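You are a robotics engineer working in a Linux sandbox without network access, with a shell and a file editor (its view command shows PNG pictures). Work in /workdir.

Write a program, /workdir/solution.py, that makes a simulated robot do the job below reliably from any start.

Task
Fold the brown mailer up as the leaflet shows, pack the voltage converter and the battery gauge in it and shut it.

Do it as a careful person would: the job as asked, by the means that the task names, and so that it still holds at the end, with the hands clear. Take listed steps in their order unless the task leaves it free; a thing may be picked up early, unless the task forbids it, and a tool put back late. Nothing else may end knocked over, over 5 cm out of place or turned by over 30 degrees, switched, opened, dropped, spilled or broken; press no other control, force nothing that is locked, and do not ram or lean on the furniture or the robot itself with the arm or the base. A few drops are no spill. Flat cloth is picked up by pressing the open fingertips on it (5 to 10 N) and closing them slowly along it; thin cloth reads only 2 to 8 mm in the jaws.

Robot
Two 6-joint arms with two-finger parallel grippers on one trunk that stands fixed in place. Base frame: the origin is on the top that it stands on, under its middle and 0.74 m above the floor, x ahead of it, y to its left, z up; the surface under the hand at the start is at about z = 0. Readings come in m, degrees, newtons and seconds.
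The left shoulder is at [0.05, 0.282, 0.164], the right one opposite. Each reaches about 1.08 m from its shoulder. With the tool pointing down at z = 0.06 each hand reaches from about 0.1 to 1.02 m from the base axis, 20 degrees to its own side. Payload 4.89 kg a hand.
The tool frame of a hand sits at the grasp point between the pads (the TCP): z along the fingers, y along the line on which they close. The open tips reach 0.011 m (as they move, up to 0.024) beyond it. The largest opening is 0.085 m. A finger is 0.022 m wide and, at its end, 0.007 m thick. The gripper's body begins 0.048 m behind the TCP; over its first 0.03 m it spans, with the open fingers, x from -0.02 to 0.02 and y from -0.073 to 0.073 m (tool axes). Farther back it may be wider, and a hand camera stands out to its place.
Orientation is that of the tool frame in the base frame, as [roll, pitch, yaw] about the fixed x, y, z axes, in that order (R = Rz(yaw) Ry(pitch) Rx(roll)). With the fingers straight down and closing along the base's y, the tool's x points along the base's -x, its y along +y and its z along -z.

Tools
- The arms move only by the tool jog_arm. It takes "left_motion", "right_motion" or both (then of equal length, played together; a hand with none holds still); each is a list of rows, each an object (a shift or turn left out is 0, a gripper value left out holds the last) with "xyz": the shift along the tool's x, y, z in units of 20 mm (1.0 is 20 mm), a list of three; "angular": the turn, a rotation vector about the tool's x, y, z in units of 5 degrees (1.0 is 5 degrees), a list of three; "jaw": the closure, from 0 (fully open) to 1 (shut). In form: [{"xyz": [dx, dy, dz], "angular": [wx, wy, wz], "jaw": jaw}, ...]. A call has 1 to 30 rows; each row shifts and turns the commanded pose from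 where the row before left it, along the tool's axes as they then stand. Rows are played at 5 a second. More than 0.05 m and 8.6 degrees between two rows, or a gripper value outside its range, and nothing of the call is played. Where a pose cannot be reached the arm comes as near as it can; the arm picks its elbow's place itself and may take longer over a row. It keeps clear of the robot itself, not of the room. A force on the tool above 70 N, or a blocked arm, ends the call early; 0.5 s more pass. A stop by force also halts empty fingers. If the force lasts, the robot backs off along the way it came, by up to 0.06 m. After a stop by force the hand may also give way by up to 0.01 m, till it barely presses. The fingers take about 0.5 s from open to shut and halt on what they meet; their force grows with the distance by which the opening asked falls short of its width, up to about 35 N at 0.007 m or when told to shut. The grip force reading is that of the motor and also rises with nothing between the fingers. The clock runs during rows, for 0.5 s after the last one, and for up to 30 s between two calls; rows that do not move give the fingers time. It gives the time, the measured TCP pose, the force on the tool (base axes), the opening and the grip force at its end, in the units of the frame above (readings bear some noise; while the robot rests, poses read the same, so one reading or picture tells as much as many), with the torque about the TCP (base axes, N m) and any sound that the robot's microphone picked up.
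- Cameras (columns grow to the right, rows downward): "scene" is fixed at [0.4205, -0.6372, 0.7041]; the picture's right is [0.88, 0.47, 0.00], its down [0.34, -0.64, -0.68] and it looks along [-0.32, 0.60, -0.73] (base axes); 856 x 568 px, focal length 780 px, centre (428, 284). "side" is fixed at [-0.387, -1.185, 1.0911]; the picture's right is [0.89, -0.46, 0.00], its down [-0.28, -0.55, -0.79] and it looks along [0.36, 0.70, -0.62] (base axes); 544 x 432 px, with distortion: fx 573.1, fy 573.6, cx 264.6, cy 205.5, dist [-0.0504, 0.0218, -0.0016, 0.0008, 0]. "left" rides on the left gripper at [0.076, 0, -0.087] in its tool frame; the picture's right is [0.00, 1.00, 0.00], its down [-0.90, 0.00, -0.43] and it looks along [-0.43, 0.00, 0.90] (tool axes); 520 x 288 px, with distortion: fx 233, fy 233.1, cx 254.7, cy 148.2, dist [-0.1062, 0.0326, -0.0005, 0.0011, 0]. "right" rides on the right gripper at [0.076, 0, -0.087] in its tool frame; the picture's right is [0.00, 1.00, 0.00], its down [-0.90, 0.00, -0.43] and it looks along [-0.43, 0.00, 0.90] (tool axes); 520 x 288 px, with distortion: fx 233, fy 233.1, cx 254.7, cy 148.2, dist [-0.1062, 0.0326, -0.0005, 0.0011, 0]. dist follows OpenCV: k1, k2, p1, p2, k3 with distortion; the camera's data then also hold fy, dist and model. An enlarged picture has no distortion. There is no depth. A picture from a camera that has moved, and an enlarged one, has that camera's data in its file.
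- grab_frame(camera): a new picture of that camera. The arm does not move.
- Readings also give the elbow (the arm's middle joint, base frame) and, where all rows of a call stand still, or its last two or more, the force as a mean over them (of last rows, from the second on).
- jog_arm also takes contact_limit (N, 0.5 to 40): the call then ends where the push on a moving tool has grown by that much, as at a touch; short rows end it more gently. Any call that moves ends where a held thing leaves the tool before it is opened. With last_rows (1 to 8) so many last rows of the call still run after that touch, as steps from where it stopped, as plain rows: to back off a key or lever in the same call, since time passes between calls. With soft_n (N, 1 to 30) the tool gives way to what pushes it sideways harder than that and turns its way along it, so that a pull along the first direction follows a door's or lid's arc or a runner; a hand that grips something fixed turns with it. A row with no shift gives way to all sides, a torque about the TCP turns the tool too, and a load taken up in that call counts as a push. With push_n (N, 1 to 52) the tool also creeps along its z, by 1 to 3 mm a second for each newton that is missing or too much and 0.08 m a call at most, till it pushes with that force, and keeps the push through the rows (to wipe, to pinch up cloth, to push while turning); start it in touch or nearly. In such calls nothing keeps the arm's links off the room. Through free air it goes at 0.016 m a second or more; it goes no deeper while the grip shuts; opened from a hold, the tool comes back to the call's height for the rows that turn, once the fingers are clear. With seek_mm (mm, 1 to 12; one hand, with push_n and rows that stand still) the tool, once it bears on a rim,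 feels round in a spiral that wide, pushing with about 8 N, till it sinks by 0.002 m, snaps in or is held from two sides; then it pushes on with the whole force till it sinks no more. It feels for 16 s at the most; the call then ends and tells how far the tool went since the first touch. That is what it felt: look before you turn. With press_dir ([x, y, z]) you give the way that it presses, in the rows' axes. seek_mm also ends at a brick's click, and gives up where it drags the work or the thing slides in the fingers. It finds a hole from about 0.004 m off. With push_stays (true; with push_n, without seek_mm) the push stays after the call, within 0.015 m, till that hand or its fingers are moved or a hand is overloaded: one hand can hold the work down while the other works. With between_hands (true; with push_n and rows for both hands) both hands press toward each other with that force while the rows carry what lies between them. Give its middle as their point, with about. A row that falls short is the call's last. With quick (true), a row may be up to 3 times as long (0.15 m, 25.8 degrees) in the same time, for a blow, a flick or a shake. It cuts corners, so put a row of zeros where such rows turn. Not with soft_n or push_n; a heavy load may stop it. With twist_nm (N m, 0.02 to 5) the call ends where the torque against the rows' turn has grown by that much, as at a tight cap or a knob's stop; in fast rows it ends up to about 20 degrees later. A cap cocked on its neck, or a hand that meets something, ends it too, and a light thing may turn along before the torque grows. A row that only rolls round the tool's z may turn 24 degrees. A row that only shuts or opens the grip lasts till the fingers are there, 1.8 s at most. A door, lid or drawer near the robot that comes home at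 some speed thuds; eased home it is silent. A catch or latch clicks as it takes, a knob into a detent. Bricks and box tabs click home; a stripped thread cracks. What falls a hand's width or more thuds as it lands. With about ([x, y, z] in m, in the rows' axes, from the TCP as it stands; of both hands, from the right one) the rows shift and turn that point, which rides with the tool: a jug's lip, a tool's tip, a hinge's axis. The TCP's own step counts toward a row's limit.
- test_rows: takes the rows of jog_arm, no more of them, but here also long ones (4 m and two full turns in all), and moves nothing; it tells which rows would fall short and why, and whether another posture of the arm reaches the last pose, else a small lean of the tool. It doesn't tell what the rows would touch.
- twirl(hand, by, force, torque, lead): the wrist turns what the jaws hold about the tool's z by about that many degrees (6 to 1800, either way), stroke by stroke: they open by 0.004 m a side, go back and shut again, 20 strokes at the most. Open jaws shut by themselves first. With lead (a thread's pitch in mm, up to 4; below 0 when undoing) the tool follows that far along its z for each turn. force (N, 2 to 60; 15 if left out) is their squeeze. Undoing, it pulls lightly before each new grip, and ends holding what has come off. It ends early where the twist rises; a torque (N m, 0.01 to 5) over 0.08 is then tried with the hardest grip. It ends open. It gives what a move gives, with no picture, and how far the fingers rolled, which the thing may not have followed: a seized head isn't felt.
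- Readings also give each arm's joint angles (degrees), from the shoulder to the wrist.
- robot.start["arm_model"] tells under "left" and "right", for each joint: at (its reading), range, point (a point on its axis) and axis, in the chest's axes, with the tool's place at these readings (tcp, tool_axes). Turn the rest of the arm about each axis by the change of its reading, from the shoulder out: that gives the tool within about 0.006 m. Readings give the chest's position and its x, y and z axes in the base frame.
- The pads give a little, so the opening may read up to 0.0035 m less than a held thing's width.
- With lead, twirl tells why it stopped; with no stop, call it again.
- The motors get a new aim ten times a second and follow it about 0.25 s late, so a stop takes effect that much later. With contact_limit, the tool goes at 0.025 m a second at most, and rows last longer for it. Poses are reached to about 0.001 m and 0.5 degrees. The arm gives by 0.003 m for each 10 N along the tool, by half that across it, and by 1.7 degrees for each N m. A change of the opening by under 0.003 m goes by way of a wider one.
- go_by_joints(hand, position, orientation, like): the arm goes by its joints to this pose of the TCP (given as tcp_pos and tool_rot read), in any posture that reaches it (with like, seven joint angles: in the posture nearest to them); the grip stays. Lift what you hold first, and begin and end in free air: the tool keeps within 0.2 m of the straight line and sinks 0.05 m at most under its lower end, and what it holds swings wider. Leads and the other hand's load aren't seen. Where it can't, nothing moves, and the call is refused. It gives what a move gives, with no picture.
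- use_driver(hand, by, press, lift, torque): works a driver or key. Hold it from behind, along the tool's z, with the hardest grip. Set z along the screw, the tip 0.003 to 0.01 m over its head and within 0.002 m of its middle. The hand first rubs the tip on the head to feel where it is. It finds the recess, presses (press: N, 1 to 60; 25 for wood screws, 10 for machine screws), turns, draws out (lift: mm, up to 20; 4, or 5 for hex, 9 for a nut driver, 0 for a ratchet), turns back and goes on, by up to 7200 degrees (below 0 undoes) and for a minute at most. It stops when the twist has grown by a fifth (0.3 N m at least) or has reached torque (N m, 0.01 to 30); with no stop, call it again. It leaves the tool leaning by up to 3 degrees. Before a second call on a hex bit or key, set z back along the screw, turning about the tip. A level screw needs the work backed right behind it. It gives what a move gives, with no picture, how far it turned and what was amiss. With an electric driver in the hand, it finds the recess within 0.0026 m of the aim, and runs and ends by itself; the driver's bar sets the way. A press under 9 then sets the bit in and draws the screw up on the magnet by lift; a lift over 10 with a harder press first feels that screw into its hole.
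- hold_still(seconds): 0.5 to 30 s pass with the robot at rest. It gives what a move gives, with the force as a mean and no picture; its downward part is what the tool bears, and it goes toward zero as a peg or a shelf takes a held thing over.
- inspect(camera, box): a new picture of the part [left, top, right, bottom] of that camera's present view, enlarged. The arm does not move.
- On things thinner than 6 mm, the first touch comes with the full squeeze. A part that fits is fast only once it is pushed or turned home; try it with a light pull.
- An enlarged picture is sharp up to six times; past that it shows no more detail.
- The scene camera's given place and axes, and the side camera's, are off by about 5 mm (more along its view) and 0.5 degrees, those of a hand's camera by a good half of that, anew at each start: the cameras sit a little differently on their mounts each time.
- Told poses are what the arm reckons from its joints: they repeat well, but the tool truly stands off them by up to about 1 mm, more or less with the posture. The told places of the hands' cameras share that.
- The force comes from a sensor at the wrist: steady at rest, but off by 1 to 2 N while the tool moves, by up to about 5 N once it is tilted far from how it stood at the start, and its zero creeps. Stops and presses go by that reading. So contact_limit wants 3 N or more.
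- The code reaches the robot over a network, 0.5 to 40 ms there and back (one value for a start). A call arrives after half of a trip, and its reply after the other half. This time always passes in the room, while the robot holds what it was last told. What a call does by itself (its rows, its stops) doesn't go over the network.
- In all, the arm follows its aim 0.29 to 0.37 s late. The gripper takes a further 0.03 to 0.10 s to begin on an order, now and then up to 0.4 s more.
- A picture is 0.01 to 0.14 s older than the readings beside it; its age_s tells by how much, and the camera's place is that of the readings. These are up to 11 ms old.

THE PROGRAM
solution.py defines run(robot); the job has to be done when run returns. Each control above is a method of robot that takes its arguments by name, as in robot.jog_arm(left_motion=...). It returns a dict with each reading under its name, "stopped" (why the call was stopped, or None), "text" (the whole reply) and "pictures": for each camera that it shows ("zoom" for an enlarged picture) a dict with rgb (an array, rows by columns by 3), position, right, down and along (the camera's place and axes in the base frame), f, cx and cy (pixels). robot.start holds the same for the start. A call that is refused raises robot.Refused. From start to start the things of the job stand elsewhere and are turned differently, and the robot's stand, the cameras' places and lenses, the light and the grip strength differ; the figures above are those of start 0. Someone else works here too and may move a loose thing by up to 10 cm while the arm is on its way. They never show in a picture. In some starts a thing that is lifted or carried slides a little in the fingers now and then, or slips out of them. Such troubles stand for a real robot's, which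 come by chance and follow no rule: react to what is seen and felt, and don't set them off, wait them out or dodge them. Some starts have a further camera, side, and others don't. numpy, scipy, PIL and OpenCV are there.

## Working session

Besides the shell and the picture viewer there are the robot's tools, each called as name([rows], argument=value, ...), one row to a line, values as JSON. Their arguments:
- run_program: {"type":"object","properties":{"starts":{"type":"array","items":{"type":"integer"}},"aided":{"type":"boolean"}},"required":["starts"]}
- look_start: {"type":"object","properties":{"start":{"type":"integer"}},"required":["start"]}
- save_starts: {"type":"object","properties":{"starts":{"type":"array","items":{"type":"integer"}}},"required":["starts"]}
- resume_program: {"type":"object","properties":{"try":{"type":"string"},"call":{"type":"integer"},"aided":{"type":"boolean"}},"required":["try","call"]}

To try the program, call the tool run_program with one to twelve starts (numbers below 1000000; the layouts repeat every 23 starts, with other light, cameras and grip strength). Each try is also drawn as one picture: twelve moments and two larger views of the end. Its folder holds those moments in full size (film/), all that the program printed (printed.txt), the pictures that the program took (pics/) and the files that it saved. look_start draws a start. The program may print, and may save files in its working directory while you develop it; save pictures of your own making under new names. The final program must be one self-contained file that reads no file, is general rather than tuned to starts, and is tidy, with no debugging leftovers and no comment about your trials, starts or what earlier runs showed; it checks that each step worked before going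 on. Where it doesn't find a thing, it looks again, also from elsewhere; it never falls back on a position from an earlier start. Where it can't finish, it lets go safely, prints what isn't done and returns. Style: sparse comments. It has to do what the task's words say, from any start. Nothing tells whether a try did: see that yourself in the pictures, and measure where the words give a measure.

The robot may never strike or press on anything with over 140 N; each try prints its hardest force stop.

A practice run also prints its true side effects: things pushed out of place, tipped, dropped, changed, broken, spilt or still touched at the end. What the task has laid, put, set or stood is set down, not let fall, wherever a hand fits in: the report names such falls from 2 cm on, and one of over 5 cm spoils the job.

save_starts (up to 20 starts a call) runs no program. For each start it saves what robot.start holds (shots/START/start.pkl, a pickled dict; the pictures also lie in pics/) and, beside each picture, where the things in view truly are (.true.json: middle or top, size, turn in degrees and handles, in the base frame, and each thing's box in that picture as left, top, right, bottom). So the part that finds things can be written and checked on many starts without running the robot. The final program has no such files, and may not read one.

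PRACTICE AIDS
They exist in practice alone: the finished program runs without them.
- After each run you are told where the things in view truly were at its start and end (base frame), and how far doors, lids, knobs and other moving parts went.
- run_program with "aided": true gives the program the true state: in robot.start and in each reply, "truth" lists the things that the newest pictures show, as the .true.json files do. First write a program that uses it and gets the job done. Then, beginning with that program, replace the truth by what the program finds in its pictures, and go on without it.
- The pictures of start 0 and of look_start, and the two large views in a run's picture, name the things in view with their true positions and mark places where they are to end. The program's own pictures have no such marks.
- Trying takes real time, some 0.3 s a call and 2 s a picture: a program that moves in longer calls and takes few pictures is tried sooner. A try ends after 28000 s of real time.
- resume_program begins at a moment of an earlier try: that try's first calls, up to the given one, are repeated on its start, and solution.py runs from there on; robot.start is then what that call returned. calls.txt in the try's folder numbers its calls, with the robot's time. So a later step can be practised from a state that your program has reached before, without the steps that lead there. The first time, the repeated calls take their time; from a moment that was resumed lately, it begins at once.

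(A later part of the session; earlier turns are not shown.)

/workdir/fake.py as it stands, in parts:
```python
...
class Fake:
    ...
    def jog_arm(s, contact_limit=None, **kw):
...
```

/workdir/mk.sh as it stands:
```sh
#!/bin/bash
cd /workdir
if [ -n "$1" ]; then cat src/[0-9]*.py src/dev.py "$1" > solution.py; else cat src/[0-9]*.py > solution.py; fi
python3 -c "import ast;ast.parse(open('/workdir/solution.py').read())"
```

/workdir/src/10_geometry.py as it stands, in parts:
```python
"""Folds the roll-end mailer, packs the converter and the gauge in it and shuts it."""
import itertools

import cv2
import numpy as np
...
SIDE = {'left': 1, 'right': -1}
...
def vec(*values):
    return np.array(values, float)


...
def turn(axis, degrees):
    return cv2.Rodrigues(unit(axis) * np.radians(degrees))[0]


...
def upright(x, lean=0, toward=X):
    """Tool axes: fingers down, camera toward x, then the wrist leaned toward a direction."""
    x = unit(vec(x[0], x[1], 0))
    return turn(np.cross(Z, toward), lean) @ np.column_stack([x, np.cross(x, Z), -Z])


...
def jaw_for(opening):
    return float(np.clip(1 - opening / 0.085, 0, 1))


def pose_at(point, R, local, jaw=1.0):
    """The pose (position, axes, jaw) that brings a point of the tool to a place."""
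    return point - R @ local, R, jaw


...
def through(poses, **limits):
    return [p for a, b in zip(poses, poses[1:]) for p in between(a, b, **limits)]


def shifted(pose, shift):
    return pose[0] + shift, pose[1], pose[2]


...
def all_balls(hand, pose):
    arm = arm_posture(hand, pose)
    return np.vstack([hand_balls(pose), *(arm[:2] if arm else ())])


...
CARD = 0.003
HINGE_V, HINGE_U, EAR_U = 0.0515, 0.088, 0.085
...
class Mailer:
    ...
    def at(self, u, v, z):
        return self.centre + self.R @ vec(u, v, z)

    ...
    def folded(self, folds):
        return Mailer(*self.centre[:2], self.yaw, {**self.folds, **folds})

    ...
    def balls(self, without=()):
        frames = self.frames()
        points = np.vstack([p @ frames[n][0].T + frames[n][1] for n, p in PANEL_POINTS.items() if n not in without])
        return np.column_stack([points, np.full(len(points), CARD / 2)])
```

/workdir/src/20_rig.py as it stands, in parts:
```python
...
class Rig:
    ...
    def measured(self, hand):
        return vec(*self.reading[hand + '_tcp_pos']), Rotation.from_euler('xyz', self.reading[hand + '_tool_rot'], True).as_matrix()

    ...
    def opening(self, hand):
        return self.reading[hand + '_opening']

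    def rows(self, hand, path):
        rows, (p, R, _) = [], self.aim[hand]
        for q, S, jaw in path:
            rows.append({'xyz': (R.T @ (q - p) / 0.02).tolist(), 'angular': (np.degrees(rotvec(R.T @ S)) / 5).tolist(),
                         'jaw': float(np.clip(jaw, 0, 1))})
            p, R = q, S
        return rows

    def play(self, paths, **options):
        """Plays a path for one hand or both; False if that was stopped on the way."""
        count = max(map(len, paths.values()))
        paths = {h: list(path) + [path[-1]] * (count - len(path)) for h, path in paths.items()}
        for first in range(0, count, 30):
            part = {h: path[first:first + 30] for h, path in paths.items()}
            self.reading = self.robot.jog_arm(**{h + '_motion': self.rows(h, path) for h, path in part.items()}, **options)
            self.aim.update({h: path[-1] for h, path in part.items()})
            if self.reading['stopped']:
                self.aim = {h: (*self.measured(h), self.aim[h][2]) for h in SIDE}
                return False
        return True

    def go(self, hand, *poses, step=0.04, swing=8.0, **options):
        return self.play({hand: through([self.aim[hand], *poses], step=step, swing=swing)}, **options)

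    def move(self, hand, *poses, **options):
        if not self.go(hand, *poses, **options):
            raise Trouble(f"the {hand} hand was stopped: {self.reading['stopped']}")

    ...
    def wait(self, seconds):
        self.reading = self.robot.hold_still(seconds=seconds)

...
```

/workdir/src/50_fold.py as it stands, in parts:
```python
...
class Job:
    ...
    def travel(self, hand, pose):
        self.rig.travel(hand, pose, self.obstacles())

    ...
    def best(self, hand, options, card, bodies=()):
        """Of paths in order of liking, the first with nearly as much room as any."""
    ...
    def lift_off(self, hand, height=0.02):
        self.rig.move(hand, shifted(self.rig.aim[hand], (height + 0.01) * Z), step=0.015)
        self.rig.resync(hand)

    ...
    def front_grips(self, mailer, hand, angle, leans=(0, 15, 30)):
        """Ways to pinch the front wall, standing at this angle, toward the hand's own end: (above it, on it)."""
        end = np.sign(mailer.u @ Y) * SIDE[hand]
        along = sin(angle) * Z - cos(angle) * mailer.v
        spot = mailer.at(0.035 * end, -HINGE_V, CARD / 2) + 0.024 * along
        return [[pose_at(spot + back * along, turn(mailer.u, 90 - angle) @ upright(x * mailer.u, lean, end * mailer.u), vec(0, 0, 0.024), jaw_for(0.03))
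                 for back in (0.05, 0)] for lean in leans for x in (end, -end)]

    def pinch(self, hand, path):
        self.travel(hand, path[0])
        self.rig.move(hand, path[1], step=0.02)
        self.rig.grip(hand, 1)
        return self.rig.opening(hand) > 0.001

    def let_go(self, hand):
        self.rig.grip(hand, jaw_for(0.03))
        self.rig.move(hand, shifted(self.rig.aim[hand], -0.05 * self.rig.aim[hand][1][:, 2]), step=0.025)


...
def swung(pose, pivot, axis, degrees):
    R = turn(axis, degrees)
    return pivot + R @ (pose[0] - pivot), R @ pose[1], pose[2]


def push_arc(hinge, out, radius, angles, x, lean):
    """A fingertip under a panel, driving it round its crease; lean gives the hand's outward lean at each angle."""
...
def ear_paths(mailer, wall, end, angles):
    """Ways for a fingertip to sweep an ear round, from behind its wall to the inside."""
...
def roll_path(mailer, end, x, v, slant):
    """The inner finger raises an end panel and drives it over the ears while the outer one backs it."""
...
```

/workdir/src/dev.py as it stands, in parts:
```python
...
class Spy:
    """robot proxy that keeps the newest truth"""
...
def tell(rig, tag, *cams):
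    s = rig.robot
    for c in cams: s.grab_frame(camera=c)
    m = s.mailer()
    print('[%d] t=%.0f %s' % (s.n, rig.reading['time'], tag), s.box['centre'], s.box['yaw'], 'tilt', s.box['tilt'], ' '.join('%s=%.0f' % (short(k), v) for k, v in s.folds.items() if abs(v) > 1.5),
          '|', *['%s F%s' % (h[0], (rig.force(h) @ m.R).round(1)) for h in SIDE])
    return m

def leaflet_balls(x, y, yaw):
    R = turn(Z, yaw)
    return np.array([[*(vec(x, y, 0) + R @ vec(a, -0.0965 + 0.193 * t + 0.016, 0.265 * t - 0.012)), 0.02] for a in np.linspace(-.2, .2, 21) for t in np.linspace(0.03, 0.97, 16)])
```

```bash
cd /workdir; cat runs/022_start1/printed.txt; sed -n '/^def run/,$p' runs/022_start1/solution.py; cat runs/022_start1/calls.txt | sed -n 36,70p | tr '\n' ';'
```

```text
[0] t=75 start [0.261, -0.15, 0.002] 90.0 tilt 0 front=79 | l F[ 0.3 -0.1  0.3] r F[ 1.4  0.1 -0.7]
   travel left 18 err [ 0.3 -0.3  0.6] [ 0.3  0.2 -0.1]
   room right 0.02
   travel right 15 err [0.3 0.4 0.8] [-0.    0.35 -0.24]
True 0.0027
   room left 0.02
   travel left 20 err [ 0.3  0.5 -0. ] [ 0.07 -0.3  -0.2 ]
   [6] stopped: stopped in row 7 (left hand): the force on the tool changed by as much
[12] t=104 back [0.261, -0.151, 0.002] 90.0 tilt 0 front=79 back=10 | l F[ 1.  -0.6  0.5] r F[0.1 1.5 3.4]
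   room right 0.0185
   room left 0.0146
   travel left 7 err [ 0.6  0.2 -8.7] [-0.15  0.5  -0.26]
   [14] stopped: stopped in row 3 (left hand): the force on the tool changed by as much
   travel right 19 err [-2.7  5.7 12.3] [ 1.65 -9.5  -0.23]
[19] t=118 held [0.261, -0.151, 0.002] 90.0 tilt 0 front=79 back=10 | l F[ 4.3  3.5 24.6] r F[  0.1 -21.   34.3]
[21] t=121 30 [0.261, -0.151, 0.002] 90.0 tilt 0 front=79 back=26 lid=6 | l F[ 4.5  3.6 24.8] r F[-1.3 -0.1 -2.2]
[23] t=124 90 [0.261, -0.151, 0.002] 90.0 tilt 0 front=79 back=80 lid=11 flap=3 | l F[ 4.3  3.6 24.3] r F[-0.8  0.4 -1. ]
[25] t=127 138 [0.261, -0.151, 0.002] 90.0 tilt 0 front=79 back=131 lid=9 flap=3 | l F[ 4.7  3.4 24.5] r F[0.2 0.6 0.7]
[29] t=144 rest [0.261, -0.151, 0.002] 90.0 tilt 0 front=79 back=76 | l F[ 4.4  3.1 24.5] r F[-1.2 -1.9 -1.3]
def run(robot):
    robot = Spy(robot); job = Job(robot); rig = job.rig
    m = job.mailer = tell(rig, 'start')
    job.park('left')
    pivot = m.at(0, HINGE_V, CARD / 2)
    grips = job.front_grips(m, 'right', m.folds['front'])
    options = [g + [swung(g[1], pivot, -m.u, a) for a in (10, 20, 30, 37)] for g in grips]
    work = options[job.best('right', options, m.balls(without=['front']))]
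    print(job.pinch('right', work[:2]), rig.opening('right'))
    job.hold_down('left', [m.at(0.06, 0.09, CARD)], m.balls(), work, 25)
    tilt = [(*p[:2], 1) for p in work[1:]]
    rig.move('right', *tilt, step=0.01, swing=4)
    rig.move('right', *tilt[:0:-1], step=0.01, swing=4)
    job.lift_off('left', 0.05)
    rig.move('right', tilt[0], step=0.01, swing=4); m = job.mailer = tell(rig, 'back', 'scene')
    out = m.v; hinge = m.at(0.035, HINGE_V, CARD / 2)
    lean = lambda a: np.interp(a, (70, 120), (30, 0))
    options = [push_arc(hinge, out, 0.198, np.arange(4, 139, 4.96), x, lean) for x in (out, -out)]
    work = options[job.best('right', options, m.balls(without=['lid', 'flap']))]
    job.hold_down('left', [m.at(0.15, 0, CARD)], np.vstack([m.folded({'back': a}).balls() for a in (90, 105, 120, 135)]), work + tilt[:1], 25)
    job.let_go('right')
    job.travel('right', shifted(work[0], 0.03 * out))
    tell(rig, 'held', 'right')
    rig.move('right', *work[:6], step=0.012); tell(rig, '30', 'scene')
    rig.move('right', *work[6:18], step=0.02); tell(rig, '90', 'scene')
    rig.move('right', *work[18:], step=0.02); tell(rig, '138', 'scene')
    rig.wait(12); rig.move('right', *work[:13:-1], shifted(work[13], 0.03 * out + 0.01 * Z)); tell(rig, 'rest', 'right', 'scene')
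36 74.6 s grab_frame;37 79.3 s jog_arm;38 83.9 s jog_arm;39 85.2 s jog_arm;40 86.5 s jog_arm;41 91.9 s jog_arm;42 93.8 s jog_arm;43 95.6 s jog_arm;44 98.7 s jog_arm;45 101.2 s jog_arm;46 103.1 s jog_arm;47 104.4 s jog_arm;48 104.4 s grab_frame;49 107.1 s jog_arm;50 108.2 s jog_arm;51 110.0 s jog_arm;52 111.7 s jog_arm;53 112.8 s jog_arm;54 117.7 s jog_arm;55 117.8 s grab_frame;56 121.0 s jog_arm;57 121.1 s grab_frame;58 124.3 s jog_arm;59 124.3 s grab_frame;60 127.0 s jog_arm;61 127.0 s grab_frame;62 139.6 s hold_still;63 143.5 s jog_arm;64 143.5 s grab_frame;65 143.6 s grab_frame;
```

View /workdir/runs/025_start1/film.png

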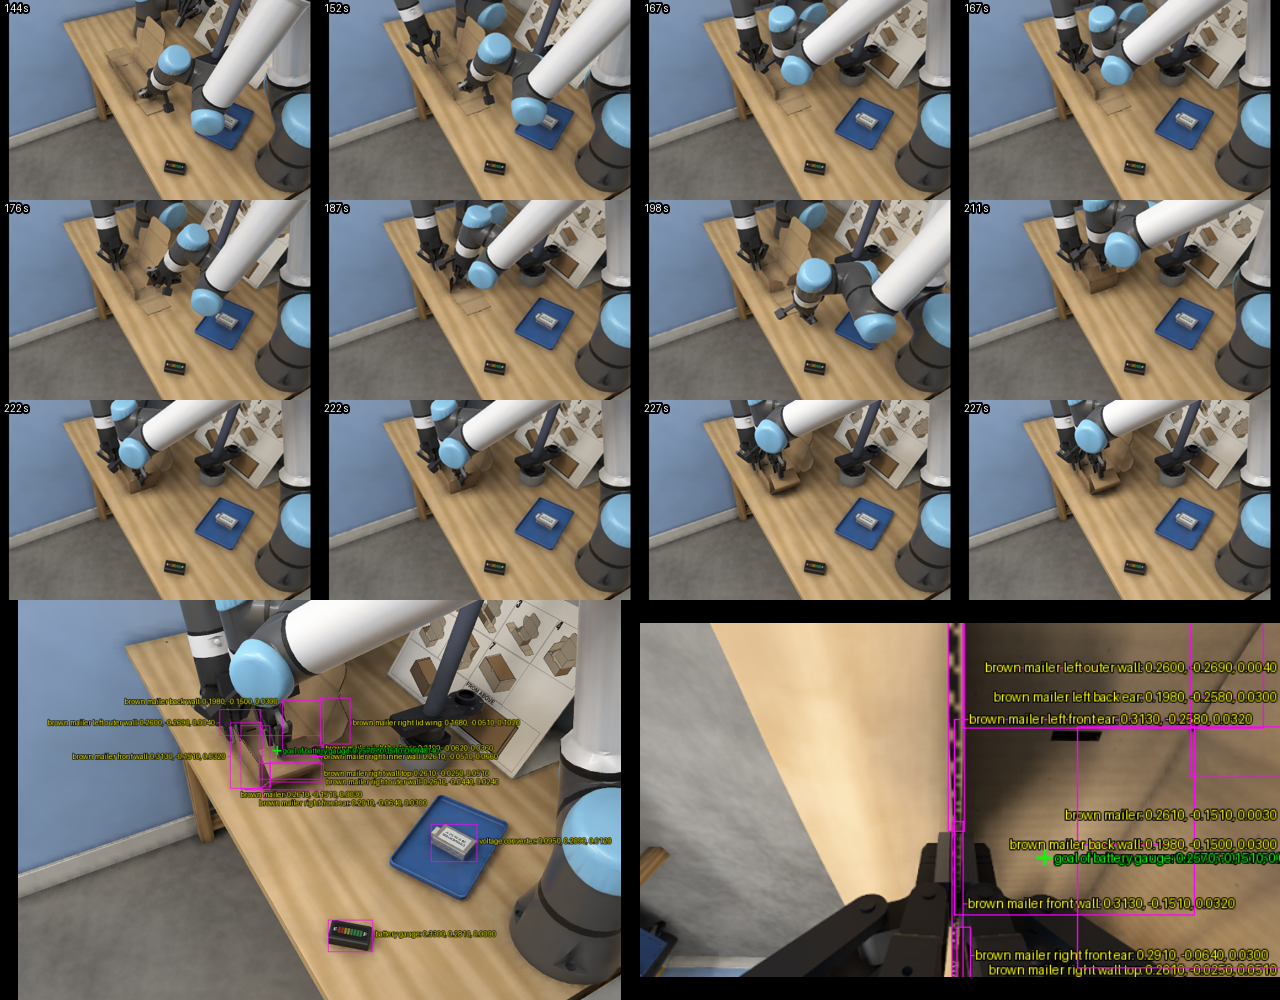

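```bash
cd /workdir; cat > e.py <<'E'
def run(robot):
    robot = Spy(robot); job = Job(robot); rig = job.rig
    job.room = leaflet_balls(-.163, -.091, 88)
    m = job.mailer = tell(rig, 'start', 'right', 'scene')
    for h in SIDE: rig.aim[h] = (*rig.aim[h][:2], 1.0)
    out = m.v; hinge = m.at(0.035, HINGE_V, CARD / 2)
    x = out * np.sign(rig.aim['right'][1][:, 0] @ out)
    lean = lambda a: np.interp(a, (70, 120), (30, 0))
    work = push_arc(hinge, out, 0.198, np.arange(68, 161, 4), x, lean)
    rig.move('right', *work[18:], step=0.02); tell(rig, '160', 'scene', 'right')
    rig.wait(25); rig.move('right', *work[::-1], shifted(work[0], 0.03 * out + 0.01 * Z)); m = job.mailer = tell(rig, 'rest', 'right', 'scene')
    job.lift_off('left', 0.03)
    grips = job.front_grips(m, 'right', m.folds['front'], leans=(15, 8, 0))
    work = grips[job.best('right', grips, m.balls(without=['front']), all_balls('left', rig.aim['left']))]
    job.pinch('right', work)
    rig.move('right', swung(rig.aim['right'], m.at(0, -HINGE_V, CARD / 2), m.u, m.folds['front'] - 89))
    m = job.mailer = tell(rig, 'pinched', 'left')
    holder = all_balls('right', rig.aim['right'])
    for wall in ('back', 'front'):
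        ear = (wall + ' ear', 1)
        options = list(ear_paths(m, wall, 1, np.arange(-15, 146, 10)))
        k = job.best('left', options, m.balls(without=[ear]), holder); work = options[k]; print(k)
        job.travel('left', work[0])
        rig.move('left', *work, step=0.01); tell(rig, 'ear', 'left')
        rig.wait(4); rig.move('left', *work[:7:-1]); m = job.mailer = tell(rig, 'rest', 'left')
        rig.move('left', shifted(work[8], 0.03 * m.u + 0.01 * Z))
    grip = rig.aim['right']
    options = [roll_path(m, 1, x, v, slant) for v, slant in ((-0.005, 0), (-0.008, 8), (-0.01, 14)) for x in (-m.v, m.v)]
    k = job.best('left', options, m.folded({'back': 90}).balls(without=[(n, 1) for n in ('outer', 'top', 'inner', 'front ear', 'back ear')]), holder); work = options[k]; print(k)
    job.travel('left', work.pop(0))
    rig.move('right', swung(grip, m.at(-HINGE_U, 0, 0), -m.v, 12), swing=3); tell(rig, 'tilted', 'left')
    rig.move('left', work[0], step=0.015)
    rig.move('right', grip, swing=2); tell(rig, 'on finger', 'left')
    for a, b in ((0, 16), (16, 21), (21, 26), (26, 30), (30, 34)):
        rig.move('left', *work[a:b], step=0.008); tell(rig, 'roll %d' % b, 'left'); print(rig.opening('left'))
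    rig.grip('left', 1, 4); tell(rig, 'pinch', 'left'); print(rig.opening('left'))
    rig.move('left', shifted(rig.aim['left'], -0.003 * Z)); tell(rig, 'down', 'left')
    rig.move('left', shifted(rig.aim['left'], -0.004 * Z)); tell(rig, 'down', 'left')
    job.let_go('left'); tell(rig, 'free', 'left', 'right', 'scene')
E
./mk.sh e.py
```

```text
(no output)
```

resume_program(try="022_start1", call=61, aided=true)

```text
start 1: the program crashed; ended at 242 s after 45 calls; force stops 0; side effects: post mailer front is still touched; post mailer right side is still touched; post mailer right inner is still touched; picture: runs/026_start1/film.png
truly, at the start (base frame, m): brown mailer middle [0.217, -0.124, 0.002], turned 110.0 degrees; voltage converter middle [0.095, 0.209, 0.012], turned -68.0 degrees; brown mailer inside top [0.214, -0.125, 0.003], turned 110.0 degrees; battery gauge middle [0.33, 0.281, 0.009], turned 140.0 degrees; brown mailer left front ear middle [0.328, -0.198, 0.002], turned to -0.0 degrees (shut 90.0, open 0.0); brown mailer front wall middle [0.293, -0.097, 0.002], turned to 0.0 degrees (shut 90.0, open 0.0); brown mailer left inner wall middle [0.279, -0.296, 0.002], turned to -0.0 degrees (shut 90.0, open 0.0); brown mailer left wall top middle [0.268, -0.266, 0.002], turned to -0.0 degrees (shut 90.0, open 0.0)
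truly, at the end (base frame, m): brown mailer middle [0.26, -0.152, 0.002], turned 91.0 degrees; voltage converter middle [0.095, 0.209, 0.012], turned -68.0 degrees; brown mailer inside top [0.256, -0.152, 0.003], turned 91.0 degrees; battery gauge middle [0.33, 0.281, 0.009], turned 140.0 degrees; brown mailer right wall top middle [0.259, -0.067, 0.063], turned to 61.4 degrees (shut 90.0, open 0.0); brown mailer right inner wall middle [0.259, -0.091, 0.045], turned to 71.2 degrees (shut 90.0, open 0.0); brown mailer right front ear middle [0.289, -0.067, 0.031], turned to 89.4 degrees (shut 90.0, open 0.0); brown mailer right outer wall middle [0.259, -0.064, 0.032], turned to 89.3 degrees (shut 90.0, open 0.0); brown mailer front wall middle [0.312, -0.152, 0.032], turned to 88.2 degrees (shut 90.0, open 0.0); brown mailer right back ear middle [0.222, -0.069, 0.035], turned to 92.8 degrees (shut 90.0, open 0.0); brown mailer left front ear middle [0.314, -0.259, 0.03], turned to -0.9 degrees (shut 90.0, open 0.0); brown mailer right lid wing middle [0.19, -0.055, 0.109], turned to 9.9 degrees (shut 90.0, open 0.0); brown mailer left outer wall middle [0.262, -0.27, 0.002], turned to 0.8 degrees (shut 90.0, open 0.0); brown mailer back wall middle [0.201, -0.153, 0.03], turned to 74.5 degrees (shut 90.0, open 0.0); brown mailer lid middle [0.188, -0.153, 0.108], turned to 10.5 degrees (shut 90.0, open 0.0); brown mailer left wall top middle [0.262, -0.303, 0.003], turned to 1.2 degrees (shut 90.0, open 0.0)
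truly, parts that move: brown mailer left front ear turns from 90 (shut) to 0 (open) degrees: -0 at the start, -1.1 to -0 on the way, -0.9 at the end; brown mailer front wall turns from 90 (shut) to 0 (open) degrees: 0 at the start, 0 to 89.3 on the way, 88.2 at the end; brown mailer left inner wall turns from 90 (shut) to 0 (open) degrees: -0 at the start, -0 to -0 on the way, -0 at the end; brown mailer left wall top turns from 90 (shut) to 0 (open) degrees: -0 at the start, -0 to 4.7 on the way, 1.2 at the end; brown mailer right front ear turns from 90 (shut) to 0 (open) degrees: -1.1 at the start, -1.1 to 142.3 on the way, 89.4 at the end; brown mailer right outer wall turns from 90 (shut) to 0 (open) degrees: 0.1 at the start, -0.1 to 90.4 on the way, 89.3 at the end; brown mailer right wall top turns from 90 (shut) to 0 (open) degrees: -0 at the start, -0 to 69.3 on the way, 61.4 at the end; brown mailer back wall turns from 90 (shut) to 0 (open) degrees: -0 at the start, -0.1 to 137.5 on the way, 74.5 at the end
 be+=-4 lid=27 front=79 back=138 | l F[ 4.2  3.4 24.5] r F[1.3 2.8 3.5]
[9] t=160 rest [0.261, -0.151, 0.002] 90.0 tilt 0 lid=13 front=77 back=82 | l F[ 3.8  2.2 24.4] r F[-0.1 -1.4 -1.2]
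   room right 0.02
[15] t=172 pinched [0.261, -0.152, 0.002] 90.0 tilt 0 lid=13 front=89 back=79 | l F[ 2.4 -0.1  1.6] r F[0.7 0.3 0.3]
   room left 0.0014
55
[19] t=187 ear [0.261, -0.152, 0.002] 90.0 tilt 0 be+=141 w+=10 lid=10 front=89 back=75 | l F[ 2.5 -0.7  1.7] r F[-0.4  0.8 -0.9]
[22] t=196 rest [0.261, -0.152, 0.002] 90.0 tilt 0 be+=81 w+=10 lid=10 front=89 back=74 | l F[ 1.9 -0.5  1. ] r F[ 0.3  0.  -0.2]
   room left 0.0067
2
[27] t=213 ear [0.261, -0.152, 0.002] 90.0 tilt 0 be+=81 fe+=142 w+=10 lid=10 front=89 back=74 | l F[ 2.7 -0.1  0.6] r F[-0.8  0.2 -0.3]
[30] t=220 rest [0.261, -0.151, 0.002] 90.0 tilt 0 be+=81 fe+=82 w+=10 lid=10 front=89 back=74 | l F[1.6 0.  1.5] r F[ 0.1  0.8 -0.5]
   room left 0.0133
4
[34] t=225 tilted [0.262, -0.156, 0.018] 90.0 tilt 8 be+=81 fe+=82 w+=10 lid=10 front=89 back=74 o-=3 t-=5 | l F[2.2 0.  1.8] r F[3.6 1.4 5.5]
[37] t=228 on finger [0.261, -0.153, 0.003] 90.0 tilt 1 t+=9 i+=9 o+=15 be+=81 fe+=82 w+=10 lid=10 front=89 back=74 | l F[4.4 0.3 2.1] r F[-4.4  0.4  5.6]
[40] t=236 roll 16 [0.26, -0.152, 0.002] 91.0 tilt 0 t+=6 i+=5 o+=83 be+=87 fe+=89 w+=10 lid=10 front=89 back=74 | l F[2.1 0.1 1.6] r F[0.2 2.8 3.4]
0.0
[42] t=238 roll 21 [0.26, -0.152, 0.002] 91.0 tilt 0 t+=30 i+=14 o+=90 be+=91 fe+=90 w+=10 lid=10 front=89 back=74 | l F[ 2.  -0.8  3.8] r F[-0.8  2.2  2.8]
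0.0355
[44] t=241 roll 26 [0.261, -0.152, 0.002] 91.0 tilt 0 t+=69 i+=29 o+=90 be+=97 fe+=90 w+=10 lid=10 front=89 back=74 | l F[ 1.9 -0.7  3.1] r F[-0.2  2.5  2.3]
0.0571
   [45] stopped: stopped in row 4 (left hand): the held thing left the tool; the comman
Traceback (most recent call last):
  File "solution.py", line 616, in run
    rig.move('left', *work[a:b], step=0.008); tell(rig, 'roll %d' % b, 'left'); print(rig.opening('left'))
    ~~~~~~~~^^^^^^^^^^^^^^^^^^^^^^^^^^^^^^^^
  File "solution.py", line 317, in move
    raise Trouble(f"the {hand} hand was stopped: {self.reading['stopped']}")
<run_path>.Trouble: the left hand was stopped: stopped in row 4 (left hand): the held thing left the tool; the commanded pose is now the measured one
```

```bash
cd /workdir; python3 - <<'E'
s=open('src/20_rig.py').read()
old=s[s.index("    def play(self"):s.index("    def go(self")]
new='''    def play(self, paths, carrying=False, **options):
        """Plays a path for one hand or both; False if that was stopped on the way."""
        count = max(map(len, paths.values()))
        paths = {h: list(path) + [path[-1]] * (count - len(path)) for h, path in paths.items()}
        first = 0
        while first < count:
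            part = {h: path[first:first + 30] for h, path in paths.items()}
            self.reading = self.robot.jog_arm(**{h + '_motion': self.rows(h, path) for h, path in part.items()}, **options)
            self.aim.update({h: path[-1] for h, path in part.items()})
            stop = self.reading['stopped']
            if not stop:
                first += 30
                continue
            row = re.search(r'row (\\d+)', stop)
            done = min(count - 1, first + (int(row[1]) - 1 if row else 0))
            self.aim = {h: (*self.measured(h), paths[h][done][2] if h in paths else self.aim[h][2]) for h in SIDE}
            if carrying or 'left the tool' not in stop:
                return False
            # Card that was only brushed by both pads counts as let go, too.
            first = done + 1
            rest = {h: through([self.aim[h], path[min(first, count - 1)]], step=0.01) + path[first + 1:] for h, path in paths.items()}
            return self.play(rest, **options)
        return True

'''
s=s.replace(old,new)
open('src/20_rig.py','w').write(s)
s=open('src/10_geometry.py').read()
s=s.replace("import itertools\n","import itertools\nimport re\n")
open('src/10_geometry.py','w').write(s)
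s=open('e.py').read()
a=s.index("    lean = lambda"); b=s.index("    job.lift_off('left', 0.03)")
s=s[:a]+'''    lean = lambda a: np.interp(a, (70, 120), (30, 0))
    slide = [push_arc(hinge, out, r, [a], x, lambda a: 10)[0] for r, a in zip(np.linspace(.198, .048, 8), np.linspace(136, 126, 8))]
    work = push_arc(hinge, out, 0.048, np.arange(94, 163, 4), x, lambda a: np.interp(a, (94, 126, 150), (30, 10, 0)))
    rig.move('right', *slide, step=0.02); tell(rig, 'slid', 'scene', 'right')
    rig.move('right', *work[8:14], step=0.004); tell(rig, '146', 'right')
    rig.move('right', *work[14:], step=0.004); tell(rig, '162', 'scene', 'right')
    rig.wait(20); rig.move('right', *work[::-1], shifted(work[0], 0.03 * out + 0.01 * Z)); m = job.mailer = tell(rig, 'rest', 'right', 'scene')
'''+s[b:]
open('e.py','w').write(s)
E
./mk.sh e.py
```

```text
(no output)
```

resume_program(try="022_start1", call=61, aided=true)

```text
start 1: the program crashed; ended at 196 s after 28 calls; force stops 0; side effects: post mailer front is still touched; picture: runs/027_start1/film.png
truly, at the start (base frame, m): brown mailer middle [0.217, -0.124, 0.002], turned 110.0 degrees; voltage converter middle [0.095, 0.209, 0.012], turned -68.0 degrees; brown mailer inside top [0.214, -0.125, 0.003], turned 110.0 degrees; battery gauge middle [0.33, 0.281, 0.009], turned 140.0 degrees; brown mailer left front ear middle [0.328, -0.198, 0.002], turned to -0.0 degrees (shut 90.0, open 0.0); brown mailer front wall middle [0.293, -0.097, 0.002], turned to 0.0 degrees (shut 90.0, open 0.0); brown mailer left inner wall middle [0.279, -0.296, 0.002], turned to -0.0 degrees (shut 90.0, open 0.0); brown mailer left wall top middle [0.268, -0.266, 0.002], turned to -0.0 degrees (shut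 90.0, open 0.0)
truly, at the end (base frame, m): brown mailer middle [0.266, -0.151, 0.002], turned 92.0 degrees; voltage converter middle [0.095, 0.209, 0.012], turned -68.0 degrees; brown mailer inside top [0.262, -0.151, 0.003], turned 92.0 degrees; battery gauge middle [0.33, 0.281, 0.009], turned 140.0 degrees; brown mailer front wall middle [0.319, -0.149, 0.031], turned to 88.6 degrees (shut 90.0, open 0.0); brown mailer right wall top middle [0.261, 0.0, 0.002], turned to 0.2 degrees (shut 90.0, open 0.0); brown mailer right back ear middle [0.199, -0.05, 0.03], turned to -33.1 degrees (shut 90.0, open 0.0); brown mailer right inner wall middle [0.26, 0.032, 0.002], turned to 0.0 degrees (shut 90.0, open 0.0); brown mailer left front ear middle [0.323, -0.257, 0.03], turned to -1.0 degrees (shut 90.0, open 0.0); brown mailer right outer wall middle [0.262, -0.033, 0.002], turned to 0.2 degrees (shut 90.0, open 0.0); brown mailer right lid wing middle [0.212, -0.054, 0.111], turned to 0.3 degrees (shut 90.0, open 0.0); brown mailer right front ear middle [0.315, -0.042, 0.03], turned to -1.0 degrees (shut 90.0, open 0.0); brown mailer left outer wall middle [0.271, -0.269, 0.002], turned to 0.2 degrees (shut 90.0, open 0.0); brown mailer back wall middle [0.215, -0.153, 0.031], turned to 90.4 degrees (shut 90.0, open 0.0); brown mailer lid middle [0.215, -0.153, 0.111], turned to -0.5 degrees (shut 90.0, open 0.0); brown mailer left wall top middle [0.272, -0.302, 0.002], turned to 0.0 degrees (shut 90.0, open 0.0)
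truly, parts that move: brown mailer left front ear turns from 90 (shut) to 0 (open) degrees: -0 at the start, -1 to -0 on the way, -1 at the end; brown mailer front wall turns from 90 (shut) to 0 (open) degrees: 0 at the start, 0 to 88.7 on the way, 88.6 at the end; brown mailer left inner wall turns from 90 (shut) to 0 (open) degrees: -0 at the start, -0 to -0 on the way, -0 at the end; brown mailer left wall top turns from 90 (shut) to 0 (open) degrees: -0 at the start, -0 to -0 on the way, 0 at the end; brown mailer right wall top turns from 90 (shut) to 0 (open) degrees: 0.6 at the start, 0.2 to 0.6 on the way, 0.2 at the end; brown mailer right inner wall turns from 90 (shut) to 0 (open) degrees: -0 at the start, -0 to -0 on the way, 0 at the end; brown mailer right outer wall turns from 90 (shut) to 0 (open) degrees: -0.1 at the start, -0.1 to 0.2 on the way, 0.2 at the end; brown mailer tuck flap turns from 90 (shut) to 0 (open) degrees: 3.1 at the start, 1.2 to 3.1 on the way, 1.2 at the end
[2] t=127 start [0.261, -0.151, 0.002] 90.0 tilt 0 flap=3 lid=9 front=79 back=131 | l F[ 4.2  3.4 24.8] r F[0.3 0.8 0.5]
[5] t=131 slid [0.261, -0.151, 0.002] 90.0 tilt 0 front=79 back=126 | l F[ 4.1  3.2 24.5] r F[0.2 0.9 1.7]
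[7] t=133 146 [0.263, -0.151, 0.002] 91.0 tilt 0 be+=-6 front=79 back=140 be-=-6 | l F[ 4.   1.9 24.2] r F[-1.5  7.5 10.9]
[10] t=134 162 [0.267, -0.151, 0.002] 92.0 tilt 0 be+=-20 front=79 back=147 be-=-20 | l F[ 4.3  0.3 23.7] r F[-4.  13.5 32.4]
[14] t=160 rest [0.267, -0.151, 0.002] 92.0 tilt 0 be+=-33 front=69 back=95 be-=-33 | l F[ 4.6  0.5 24.2] r F[-0.5 -1.9 -2.2]
   room right 0.02
[20] t=171 pinched [0.266, -0.151, 0.002] 92.0 tilt 0 be+=-33 front=89 back=92 be-=-33 | l F[2.7 0.  2. ] r F[0.2 0.4 1.1]
   room left -0.0012
55
[24] t=186 ear [0.266, -0.151, 0.002] 92.0 tilt 0 be+=-33 front=89 back=91 be-=-33 | l F[ 1.7 -0.2  1.3] r F[ 0.7  0.3 -0.9]
[27] t=195 rest [0.266, -0.151, 0.002] 92.0 tilt 0 be+=-33 front=89 back=90 be-=-33 | l F[ 2.  -0.7  1.4] r F[ 0.7 -0.  -0.4]
   room left -0.0107
Traceback (most recent call last):
  File "solution.py", line 618, in run
    k = job.best('left', options, m.balls(without=[ear]), holder); work = options[k]; print(k)
  File "solution.py", line 421, in best
    raise Trouble(f'the {hand} hand has no room to work')
<run_path>.Trouble: the left hand has no room to work
```

```bash
cd /workdir; cat > e.py <<'E'
def run(robot):
    robot = Spy(robot); job = Job(robot); rig = job.rig
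    m = job.mailer = tell(rig, 'start', 'right', 'scene')
    for h in SIDE: rig.aim[h] = (*rig.aim[h][:2], 1.0)
    out = m.v; hinge = m.at(0.035, HINGE_V, CARD / 2)
    x = out * np.sign(rig.aim['right'][1][:, 0] @ out)
    lean = lambda a: np.interp(a, (70, 120), (30, 0))
    work = push_arc(hinge, out, 0.198, np.arange(70, 143, 4), x, lean)
    rig.move('right', work[-1]); tell(rig, 'full', 'right')
    for hold in (5, 30, 90):
        t0 = time.time()
        for i in range(max(1, hold // 30)): rig.wait(min(30, hold))
        print('real', time.time() - t0)
        tell(rig, 'held %d' % hold, 'right')
        rig.move('right', *work[::-1]); tell(rig, 'rest', 'right')
        rig.wait(5); tell(rig, 'rest+5', 'right')
        rig.wait(20); tell(rig, 'rest+25', 'right')
        if hold == 90:
            rig.wait(30); rig.wait(30); tell(rig, 'rest+85', 'right')
        else: rig.move('right', *work)
E
./mk.sh e.py
```

```text
(no output)
```

resume_program(try="022_start1", call=61, aided=true)

```text
start 1: the program ran to its end; ended at 418 s after 35 calls; force stops 0; side effects: post mailer right roll is still touched; picture: runs/028_start1/film.png
truly, at the start (base frame, m): brown mailer middle [0.217, -0.124, 0.002], turned 110.0 degrees; voltage converter middle [0.095, 0.209, 0.012], turned -68.0 degrees; brown mailer inside top [0.214, -0.125, 0.003], turned 110.0 degrees; battery gauge middle [0.33, 0.281, 0.009], turned 140.0 degrees; brown mailer left front ear middle [0.328, -0.198, 0.002], turned to -0.0 degrees (shut 90.0, open 0.0); brown mailer front wall middle [0.293, -0.097, 0.002], turned to 0.0 degrees (shut 90.0, open 0.0); brown mailer left inner wall middle [0.279, -0.296, 0.002], turned to -0.0 degrees (shut 90.0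, open 0.0); brown mailer left wall top middle [0.268, -0.266, 0.002], turned to -0.0 degrees (shut 90.0, open 0.0)
truly, at the end (base frame, m): brown mailer middle [0.262, -0.152, 0.002], turned 90.0 degrees; voltage converter middle [0.095, 0.209, 0.012], turned -68.0 degrees; brown mailer inside top [0.258, -0.151, 0.003], turned 90.0 degrees; battery gauge middle [0.33, 0.281, 0.009], turned 140.0 degrees; brown mailer right wall top middle [0.262, -0.001, 0.001], turned to 0.4 degrees (shut 90.0, open 0.0); brown mailer right inner wall middle [0.262, 0.031, 0.002], turned to 0.1 degrees (shut 90.0, open 0.0); brown mailer right outer wall middle [0.262, -0.034, 0.001], turned to -0.1 degrees (shut 90.0, open 0.0); brown mailer tuck flap middle [0.177, -0.151, 0.183], turned to 1.4 degrees (shut 90.0, open 0.0); brown mailer right front ear middle [0.319, -0.044, 0.029], turned to -0.8 degrees (shut 90.0, open 0.0); brown mailer right back ear middle [0.204, -0.044, 0.029], turned to -1.3 degrees (shut 90.0, open 0.0); brown mailer right lid wing middle [0.19, -0.053, 0.109], turned to 0.6 degrees (shut 90.0, open 0.0); brown mailer lid middle [0.19, -0.151, 0.109], turned to 1.2 degrees (shut 90.0, open 0.0); brown mailer front wall middle [0.319, -0.152, 0.03], turned to 78.9 degrees (shut 90.0, open 0.0); brown mailer back wall middle [0.204, -0.151, 0.031], turned to 78.7 degrees (shut 90.0, open 0.0); brown mailer left lid wing middle [0.19, -0.25, 0.109], turned to 0.0 degrees (shut 90.0, open 0.0); brown mailer left back ear middle [0.204, -0.259, 0.029], turned to -1.3 degrees (shut 90.0, open 0.0)
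truly, parts that move: brown mailer left front ear turns from 90 (shut) to 0 (open) degrees: -0 at the start, -1 to -0 on the way, -0.9 at the end; brown mailer front wall turns from 90 (shut) to 0 (open) degrees: 0 at the start, 0 to 79.1 on the way, 78.9 at the end; brown mailer left inner wall turns from 90 (shut) to 0 (open) degrees: -0 at the start, -0 to -0 on the way, -0 at the end; brown mailer left wall top turns from 90 (shut) to 0 (open) degrees: -0 at the start, -0 to -0 on the way, -0 at the end; brown mailer right wall top turns from 90 (shut) to 0 (open) degrees: 0.6 at the start, 0.4 to 0.6 on the way, 0.4 at the end; brown mailer right inner wall turns from 90 (shut) to 0 (open) degrees: -0 at the start, -0 to 0.1 on the way, 0.1 at the end; brown mailer right outer wall turns from 90 (shut) to 0 (open) degrees: -0.1 at the start, -0.1 to -0.1 on the way, -0.1 at the end; brown mailer tuck flap turns from 90 (shut) to 0 (open) degrees: 3.1 at the start, 1.4 to 3.1 on the way, 1.4 at the end
[2] t=127 start [0.261, -0.151, 0.002] 90.0 tilt 0 flap=3 lid=9 front=79 back=131 | l F[ 4.2  3.4 24.8] r F[0.3 0.8 0.5]
[4] t=128 full [0.261, -0.151, 0.002] 90.0 tilt 0 flap=3 lid=9 front=79 back=135 | l F[ 4.2  3.5 24.6] r F[0.2 1.3 0.6]
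real 7.633780002593994
[6] t=134 held 5 [0.261, -0.151, 0.002] 90.0 tilt 0 flap=3 lid=9 front=79 back=135 | l F[ 3.9  3.2 24.4] r F[-0.   1.3  0.8]
[8] t=138 rest [0.261, -0.151, 0.002] 90.0 tilt 0 front=79 back=76 | l F[ 3.8  2.8 24.7] r F[-1.2 -1.8 -0.8]
[10] t=144 rest+5 [0.261, -0.151, 0.002] 90.0 tilt 0 front=79 back=76 | l F[ 4.   3.  24.6] r F[-1.6 -1.9 -1.2]
[12] t=164 rest+25 [0.261, -0.151, 0.002] 90.0 tilt 0 front=79 back=76 | l F[ 3.9  2.7 24.2] r F[-0.8 -1.8 -1.8]
real 46.182016372680664
[15] t=199 held 30 [0.261, -0.151, 0.002] 90.0 tilt 0 be+=-2 lid=9 front=79 back=136 | l F[ 3.   1.7 24.1] r F[ 0.6  0.4 -0.4]
[17] t=204 rest [0.261, -0.151, 0.002] 90.0 tilt 0 front=79 back=79 | l F[ 3.4  1.4 24.1] r F[-0.7 -2.  -1.1]
[19] t=209 rest+5 [0.261, -0.151, 0.002] 90.0 tilt 0 front=79 back=79 | l F[ 3.4  1.5 23.9] r F[-0.8 -1.9 -0.7]
[21] t=230 rest+25 [0.261, -0.151, 0.002] 90.0 tilt 0 front=79 back=79 | l F[ 3.1  0.9 24. ] r F[-1.  -1.8 -1.2]
real 117.18918037414551
[26] t=326 held 90 [0.262, -0.151, 0.002] 90.0 tilt 0 be+=-2 lid=8 front=79 back=136 | l F[ 2.9  0.6 23.7] r F[ 0.9  1.1 -0.1]
[28] t=330 rest [0.262, -0.151, 0.002] 90.0 tilt 0 front=79 back=79 | l F[ 2.9  0.6 23.8] r F[-0.8 -1.3 -1. ]
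[30] t=336 rest+5 [0.262, -0.151, 0.002] 90.0 tilt 0 front=79 back=79 | l F[ 2.9  0.3 23.5] r F[-0.8 -1.7 -1.6]
[32] t=357 rest+25 [0.262, -0.151, 0.002] 90.0 tilt 0 front=79 back=79 | l F[ 3.1  0.5 23.5] r F[-0.7 -2.  -2. ]
[35] t=418 rest+85 [0.262, -0.152, 0.002] 90.0 tilt 0 front=79 back=79 | l F[ 2.9  0.5 24. ] r F[-1.2 -2.  -1.6]
```

```bash
cd /workdir; tail -4 runs/026_start1/calls.txt; cat > e.py <<'E'
def run(robot):
    robot = Spy(robot); job = Job(robot); rig = job.rig
    m = job.mailer = tell(rig, 'start', 'left')
    rig.aim['right'] = (*rig.aim['right'][:2], 1.0)
    x = m.v * np.sign(rig.aim['left'][1][:, 0] @ m.v)
    work = roll_path(m, 1, x, -0.01, 14)[1:]
    rig.aim['left'] = (*rig.aim['left'][:2], work[25][2])
    rig.move('left', *work[26:], step=0.008); tell(rig, 'rolled', 'left'); print(rig.opening('left'))
    R = turn(m.u, 14) @ upright(x)
    mid = lambda z, o: pose_at(m.at(0.0848, -0.01, z), R, vec(0, 0, .024), jaw_for(o))
    for z, o in ((.028, .007), (.024, .007), (.020, .007), (.016, .007), (.016, .005), (.012, .005), (.008, .005)):
        rig.move('left', mid(z, o), step=0.001); rig.wait(.5); tell(rig, 'z %.3f' % z, 'left'); print(rig.opening('left'), rig.reading['left_gripper_force'])
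    job.let_go('left'); tell(rig, 'free', 'left', 'right', 'scene')
E
./mk.sh e.py
```

```text
103 237.6 s grab_frame
104 241.0 s jog_arm
105 241.0 s grab_frame
106 242.3 s jog_arm
```

resume_program(try="026_start1", call=105, aided=true)

```text
start 1: the program ran to its end; ended at 265 s after 29 calls; force stops 0; side effects: post mailer front is still touched; post mailer right inner is still touched; picture: runs/029_start1/film.png
truly, at the start (base frame, m): brown mailer middle [0.217, -0.124, 0.002], turned 110.0 degrees; voltage converter middle [0.095, 0.209, 0.012], turned -68.0 degrees; brown mailer inside top [0.214, -0.125, 0.003], turned 110.0 degrees; battery gauge middle [0.33, 0.281, 0.009], turned 140.0 degrees; brown mailer left front ear middle [0.328, -0.198, 0.002], turned to -0.0 degrees (shut 90.0, open 0.0); brown mailer front wall middle [0.293, -0.097, 0.002], turned to 0.0 degrees (shut 90.0, open 0.0); brown mailer left inner wall middle [0.279, -0.296, 0.002], turned to -0.0 degrees (shut 90.0, open 0.0); brown mailer left wall top middle [0.268, -0.266, 0.002], turned to -0.0 degrees (shut 90.0, open 0.0)
truly, at the end (base frame, m): brown mailer middle [0.261, -0.151, 0.002], turned 90.0 degrees; voltage converter middle [0.095, 0.209, 0.012], turned -68.0 degrees; brown mailer inside top [0.257, -0.151, 0.003], turned 90.0 degrees; battery gauge middle [0.33, 0.281, 0.009], turned 140.0 degrees; brown mailer right wall top middle [0.262, -0.058, 0.063], turned to 40.9 degrees (shut 90.0, open 0.0); brown mailer right inner wall middle [0.262, -0.085, 0.052], turned to 85.2 degrees (shut 90.0, open 0.0); brown mailer front wall middle [0.313, -0.151, 0.031], turned to 88.9 degrees (shut 90.0, open 0.0); brown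 mailer right front ear middle [0.291, -0.066, 0.03], turned to 88.8 degrees (shut 90.0, open 0.0); brown mailer right outer wall middle [0.262, -0.059, 0.031], turned to 83.4 degrees (shut 90.0, open 0.0); brown mailer left front ear middle [0.313, -0.259, 0.03], turned to -0.9 degrees (shut 90.0, open 0.0); brown mailer right back ear middle [0.227, -0.065, 0.033], turned to 87.7 degrees (shut 90.0, open 0.0); brown mailer right lid wing middle [0.203, -0.052, 0.11], turned to 9.9 degrees (shut 90.0, open 0.0); brown mailer left outer wall middle [0.261, -0.269, 0.003], turned to 0.8 degrees (shut 90.0, open 0.0); brown mailer back wall middle [0.204, -0.151, 0.031], turned to 79.4 degrees (shut 90.0, open 0.0); brown mailer lid middle [0.199, -0.151, 0.11], turned to 10.5 degrees (shut 90.0, open 0.0); brown mailer left back ear middle [0.204, -0.258, 0.03], turned to -1.1 degrees (shut 90.0, open 0.0)
truly, parts that move: brown mailer left front ear turns from 90 (shut) to 0 (open) degrees: -0 at the start, -1 to -0 on the way, -0.9 at the end; brown mailer front wall turns from 90 (shut) to 0 (open) degrees: 0 at the start, 0 to 89.3 on the way, 88.9 at the end; brown mailer left inner wall turns from 90 (shut) to 0 (open) degrees: -0 at the start, -0 to -0 on the way, -0 at the end; brown mailer left wall top turns from 90 (shut) to 0 (open) degrees: -0 at the start, -0 to 4.7 on the way, 1.2 at the end; brown mailer right wall top turns from 90 (shut) to 0 (open) degrees: 0.6 at the start, 0.1 to 69.3 on the way, 40.9 at the end; brown mailer right inner wall turns from 90 (shut) to 0 (open) degrees: -0 at the start, -0 to 122.2 on the way, 85.2 at the end; brown mailer right outer wall turns from 90 (shut) to 0 (open) degrees: -0.1 at the start, -0.1 to 90.5 on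 the way, 83.4 at the end; brown mailer tuck flap turns from 90 (shut) to 0 (open) degrees: 3.1 at the start, 1.5 to 14.2 on the way, 1.5 at the end
[1] t=241 start [0.261, -0.152, 0.002] 91.0 tilt 0 t+=69 i+=29 front=89 o+=90 fe+=90 be+=97 w+=10 back=74 lid=10 | l F[ 1.8 -0.6  3.1] r F[-0.1  2.3  2.2]
[3] t=243 rolled [0.261, -0.152, 0.002] 90.0 tilt 0 t+=57 i+=114 front=89 o+=90 fe+=90 be+=89 w+=10 back=75 lid=10 | l F[-3.2 -0.2  3. ] r F[ 2.  -0.3  2.2]
0.0145
[6] t=246 z 0.028 [0.261, -0.152, 0.002] 90.0 tilt 0 t+=56 i+=122 front=89 o+=90 fe+=90 be+=90 w+=10 back=75 lid=10 | l F[-1.1  1.   4.2] r F[0.5 0.1 1.2]
0.01 16.9
[9] t=249 z 0.024 [0.261, -0.152, 0.002] 90.0 tilt 0 t+=56 i+=122 front=89 o+=90 fe+=90 be+=90 w+=10 back=76 lid=10 | l F[ 3.1  2.7 15.3] r F[-0.4 -0.6  1.6]
0.01 16.9
[12] t=252 z 0.020 [0.261, -0.152, 0.002] 90.0 tilt 0 t+=57 i+=122 front=89 o+=90 fe+=90 be+=90 w+=10 back=77 lid=10 | l F[ 5.1  3.8 23.4] r F[-1.  -0.9  1.3]
0.0095 16.7
[15] t=254 z 0.016 [0.261, -0.152, 0.002] 90.0 tilt 0 t+=58 i+=121 front=89 o+=90 fe+=90 be+=90 w+=10 back=78 lid=10 | l F[ 3.2  1.1 21.9] r F[-1.3 -0.3  2.1]
0.0092 15.8
[18] t=257 z 0.016 [0.261, -0.152, 0.002] 90.0 tilt 0 t+=59 i+=121 front=89 o+=90 fe+=90 be+=90 w+=10 back=78 lid=10 | l F[ 3.1  1.7 22.6] r F[-1.6 -0.7  1.5]
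0.0092 20.4
[21] t=259 z 0.012 [0.261, -0.152, 0.002] 90.0 tilt 0 t+=60 i+=120 front=89 o+=90 fe+=90 be+=90 w+=10 back=79 lid=10 | l F[ 4.4  1.6 28.1] r F[-1.5 -0.6  1.7]
0.0092 20.5
[24] t=262 z 0.008 [0.261, -0.152, 0.002] 90.0 tilt 0 t+=61 i+=118 front=89 o+=90 fe+=90 be+=90 w+=10 back=79 lid=10 | l F[ 5.4 -0.8 28.5] r F[-1.6 -0.3  1.3]
0.0092 20.8
[29] t=265 free [0.261, -0.151, 0.002] 90.0 tilt 0 t+=41 i+=85 front=89 o+=83 fe+=89 be+=88 w+=10 back=79 lid=10 | l F[0.6 0.  0.7] r F[2.1 0.1 0.5]
```

```bash
cd /workdir; sed -n 78,84p runs/027_start1/calls.txt; cat > e.py <<'E'
def run(robot):
    robot = Spy(robot); job = Job(robot); rig = job.rig
    job.room = leaflet_balls(-.163, -.091, 88)
    m = job.mailer = tell(rig, 'start', 'right', 'scene')
    for h in SIDE: rig.aim[h] = (*rig.aim[h][:2], 1.0)
    holder = all_balls('right', rig.aim['right'])
    for wall in ('back', 'front'):
        ear = (wall + ' ear', 1)
        options = list(ear_paths(m, wall, 1, np.arange(145, -50 if wall == 'back' else -16, -10)[::-1]))
        k = job.best('left', options, m.balls(without=[ear]), holder); work = options[k]; print(k)
        job.travel('left', work[0])
        rig.move('left', *work, step=0.01); tell(rig, 'ear', 'left')
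        rig.wait(4); rig.move('left', *work[:-11:-1]); m = job.mailer = tell(rig, 'rest', 'left')
        rig.move('left', shifted(work[-10], 0.03 * m.u + 0.01 * Z))
    grip = rig.aim['right']
    options = [roll_path(m, 1, x, v, slant) for v, slant in ((-0.005, 0), (-0.008, 8), (-0.01, 14)) for x in (-m.v, m.v)]
    k = job.best('left', options, m.folded({'back': 90}).balls(without=[(n, 1) for n in ('outer', 'top', 'inner', 'front ear', 'back ear')]), holder); work = options[k]; print(k)
    job.travel('left', work.pop(0))
    rig.move('right', swung(grip, m.at(-HINGE_U, 0, 0), -m.v, 12), swing=3)
    rig.move('left', work[0], step=0.015)
    rig.move('right', grip, swing=2); tell(rig, 'on finger', 'left')
    for a, b in ((0, 21), (21, 26), (26, 30), (30, 32), (32, 33), (33, 34)):
        rig.move('left', *work[a:b], step=0.008); tell(rig, 'roll %d' % b, 'left'); print(rig.opening('left'))
    rig.move('left', shifted(rig.aim['left'], -0.003 * Z)); tell(rig, 'down', 'left')
    rig.grip('left', 1, 4); tell(rig, 'pinch', 'left'); print(rig.opening('left'))
    job.let_go('left'); tell(rig, 'free', 'left', 'right', 'scene')
E
./mk.sh e.py
```

```text
78 168.9 s jog_arm
79 170.1 s jog_arm
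80 171.4 s jog_arm
81 171.4 s grab_frame
82 178.9 s jog_arm
83 185.6 s jog_arm
84 186.5 s jog_arm
```

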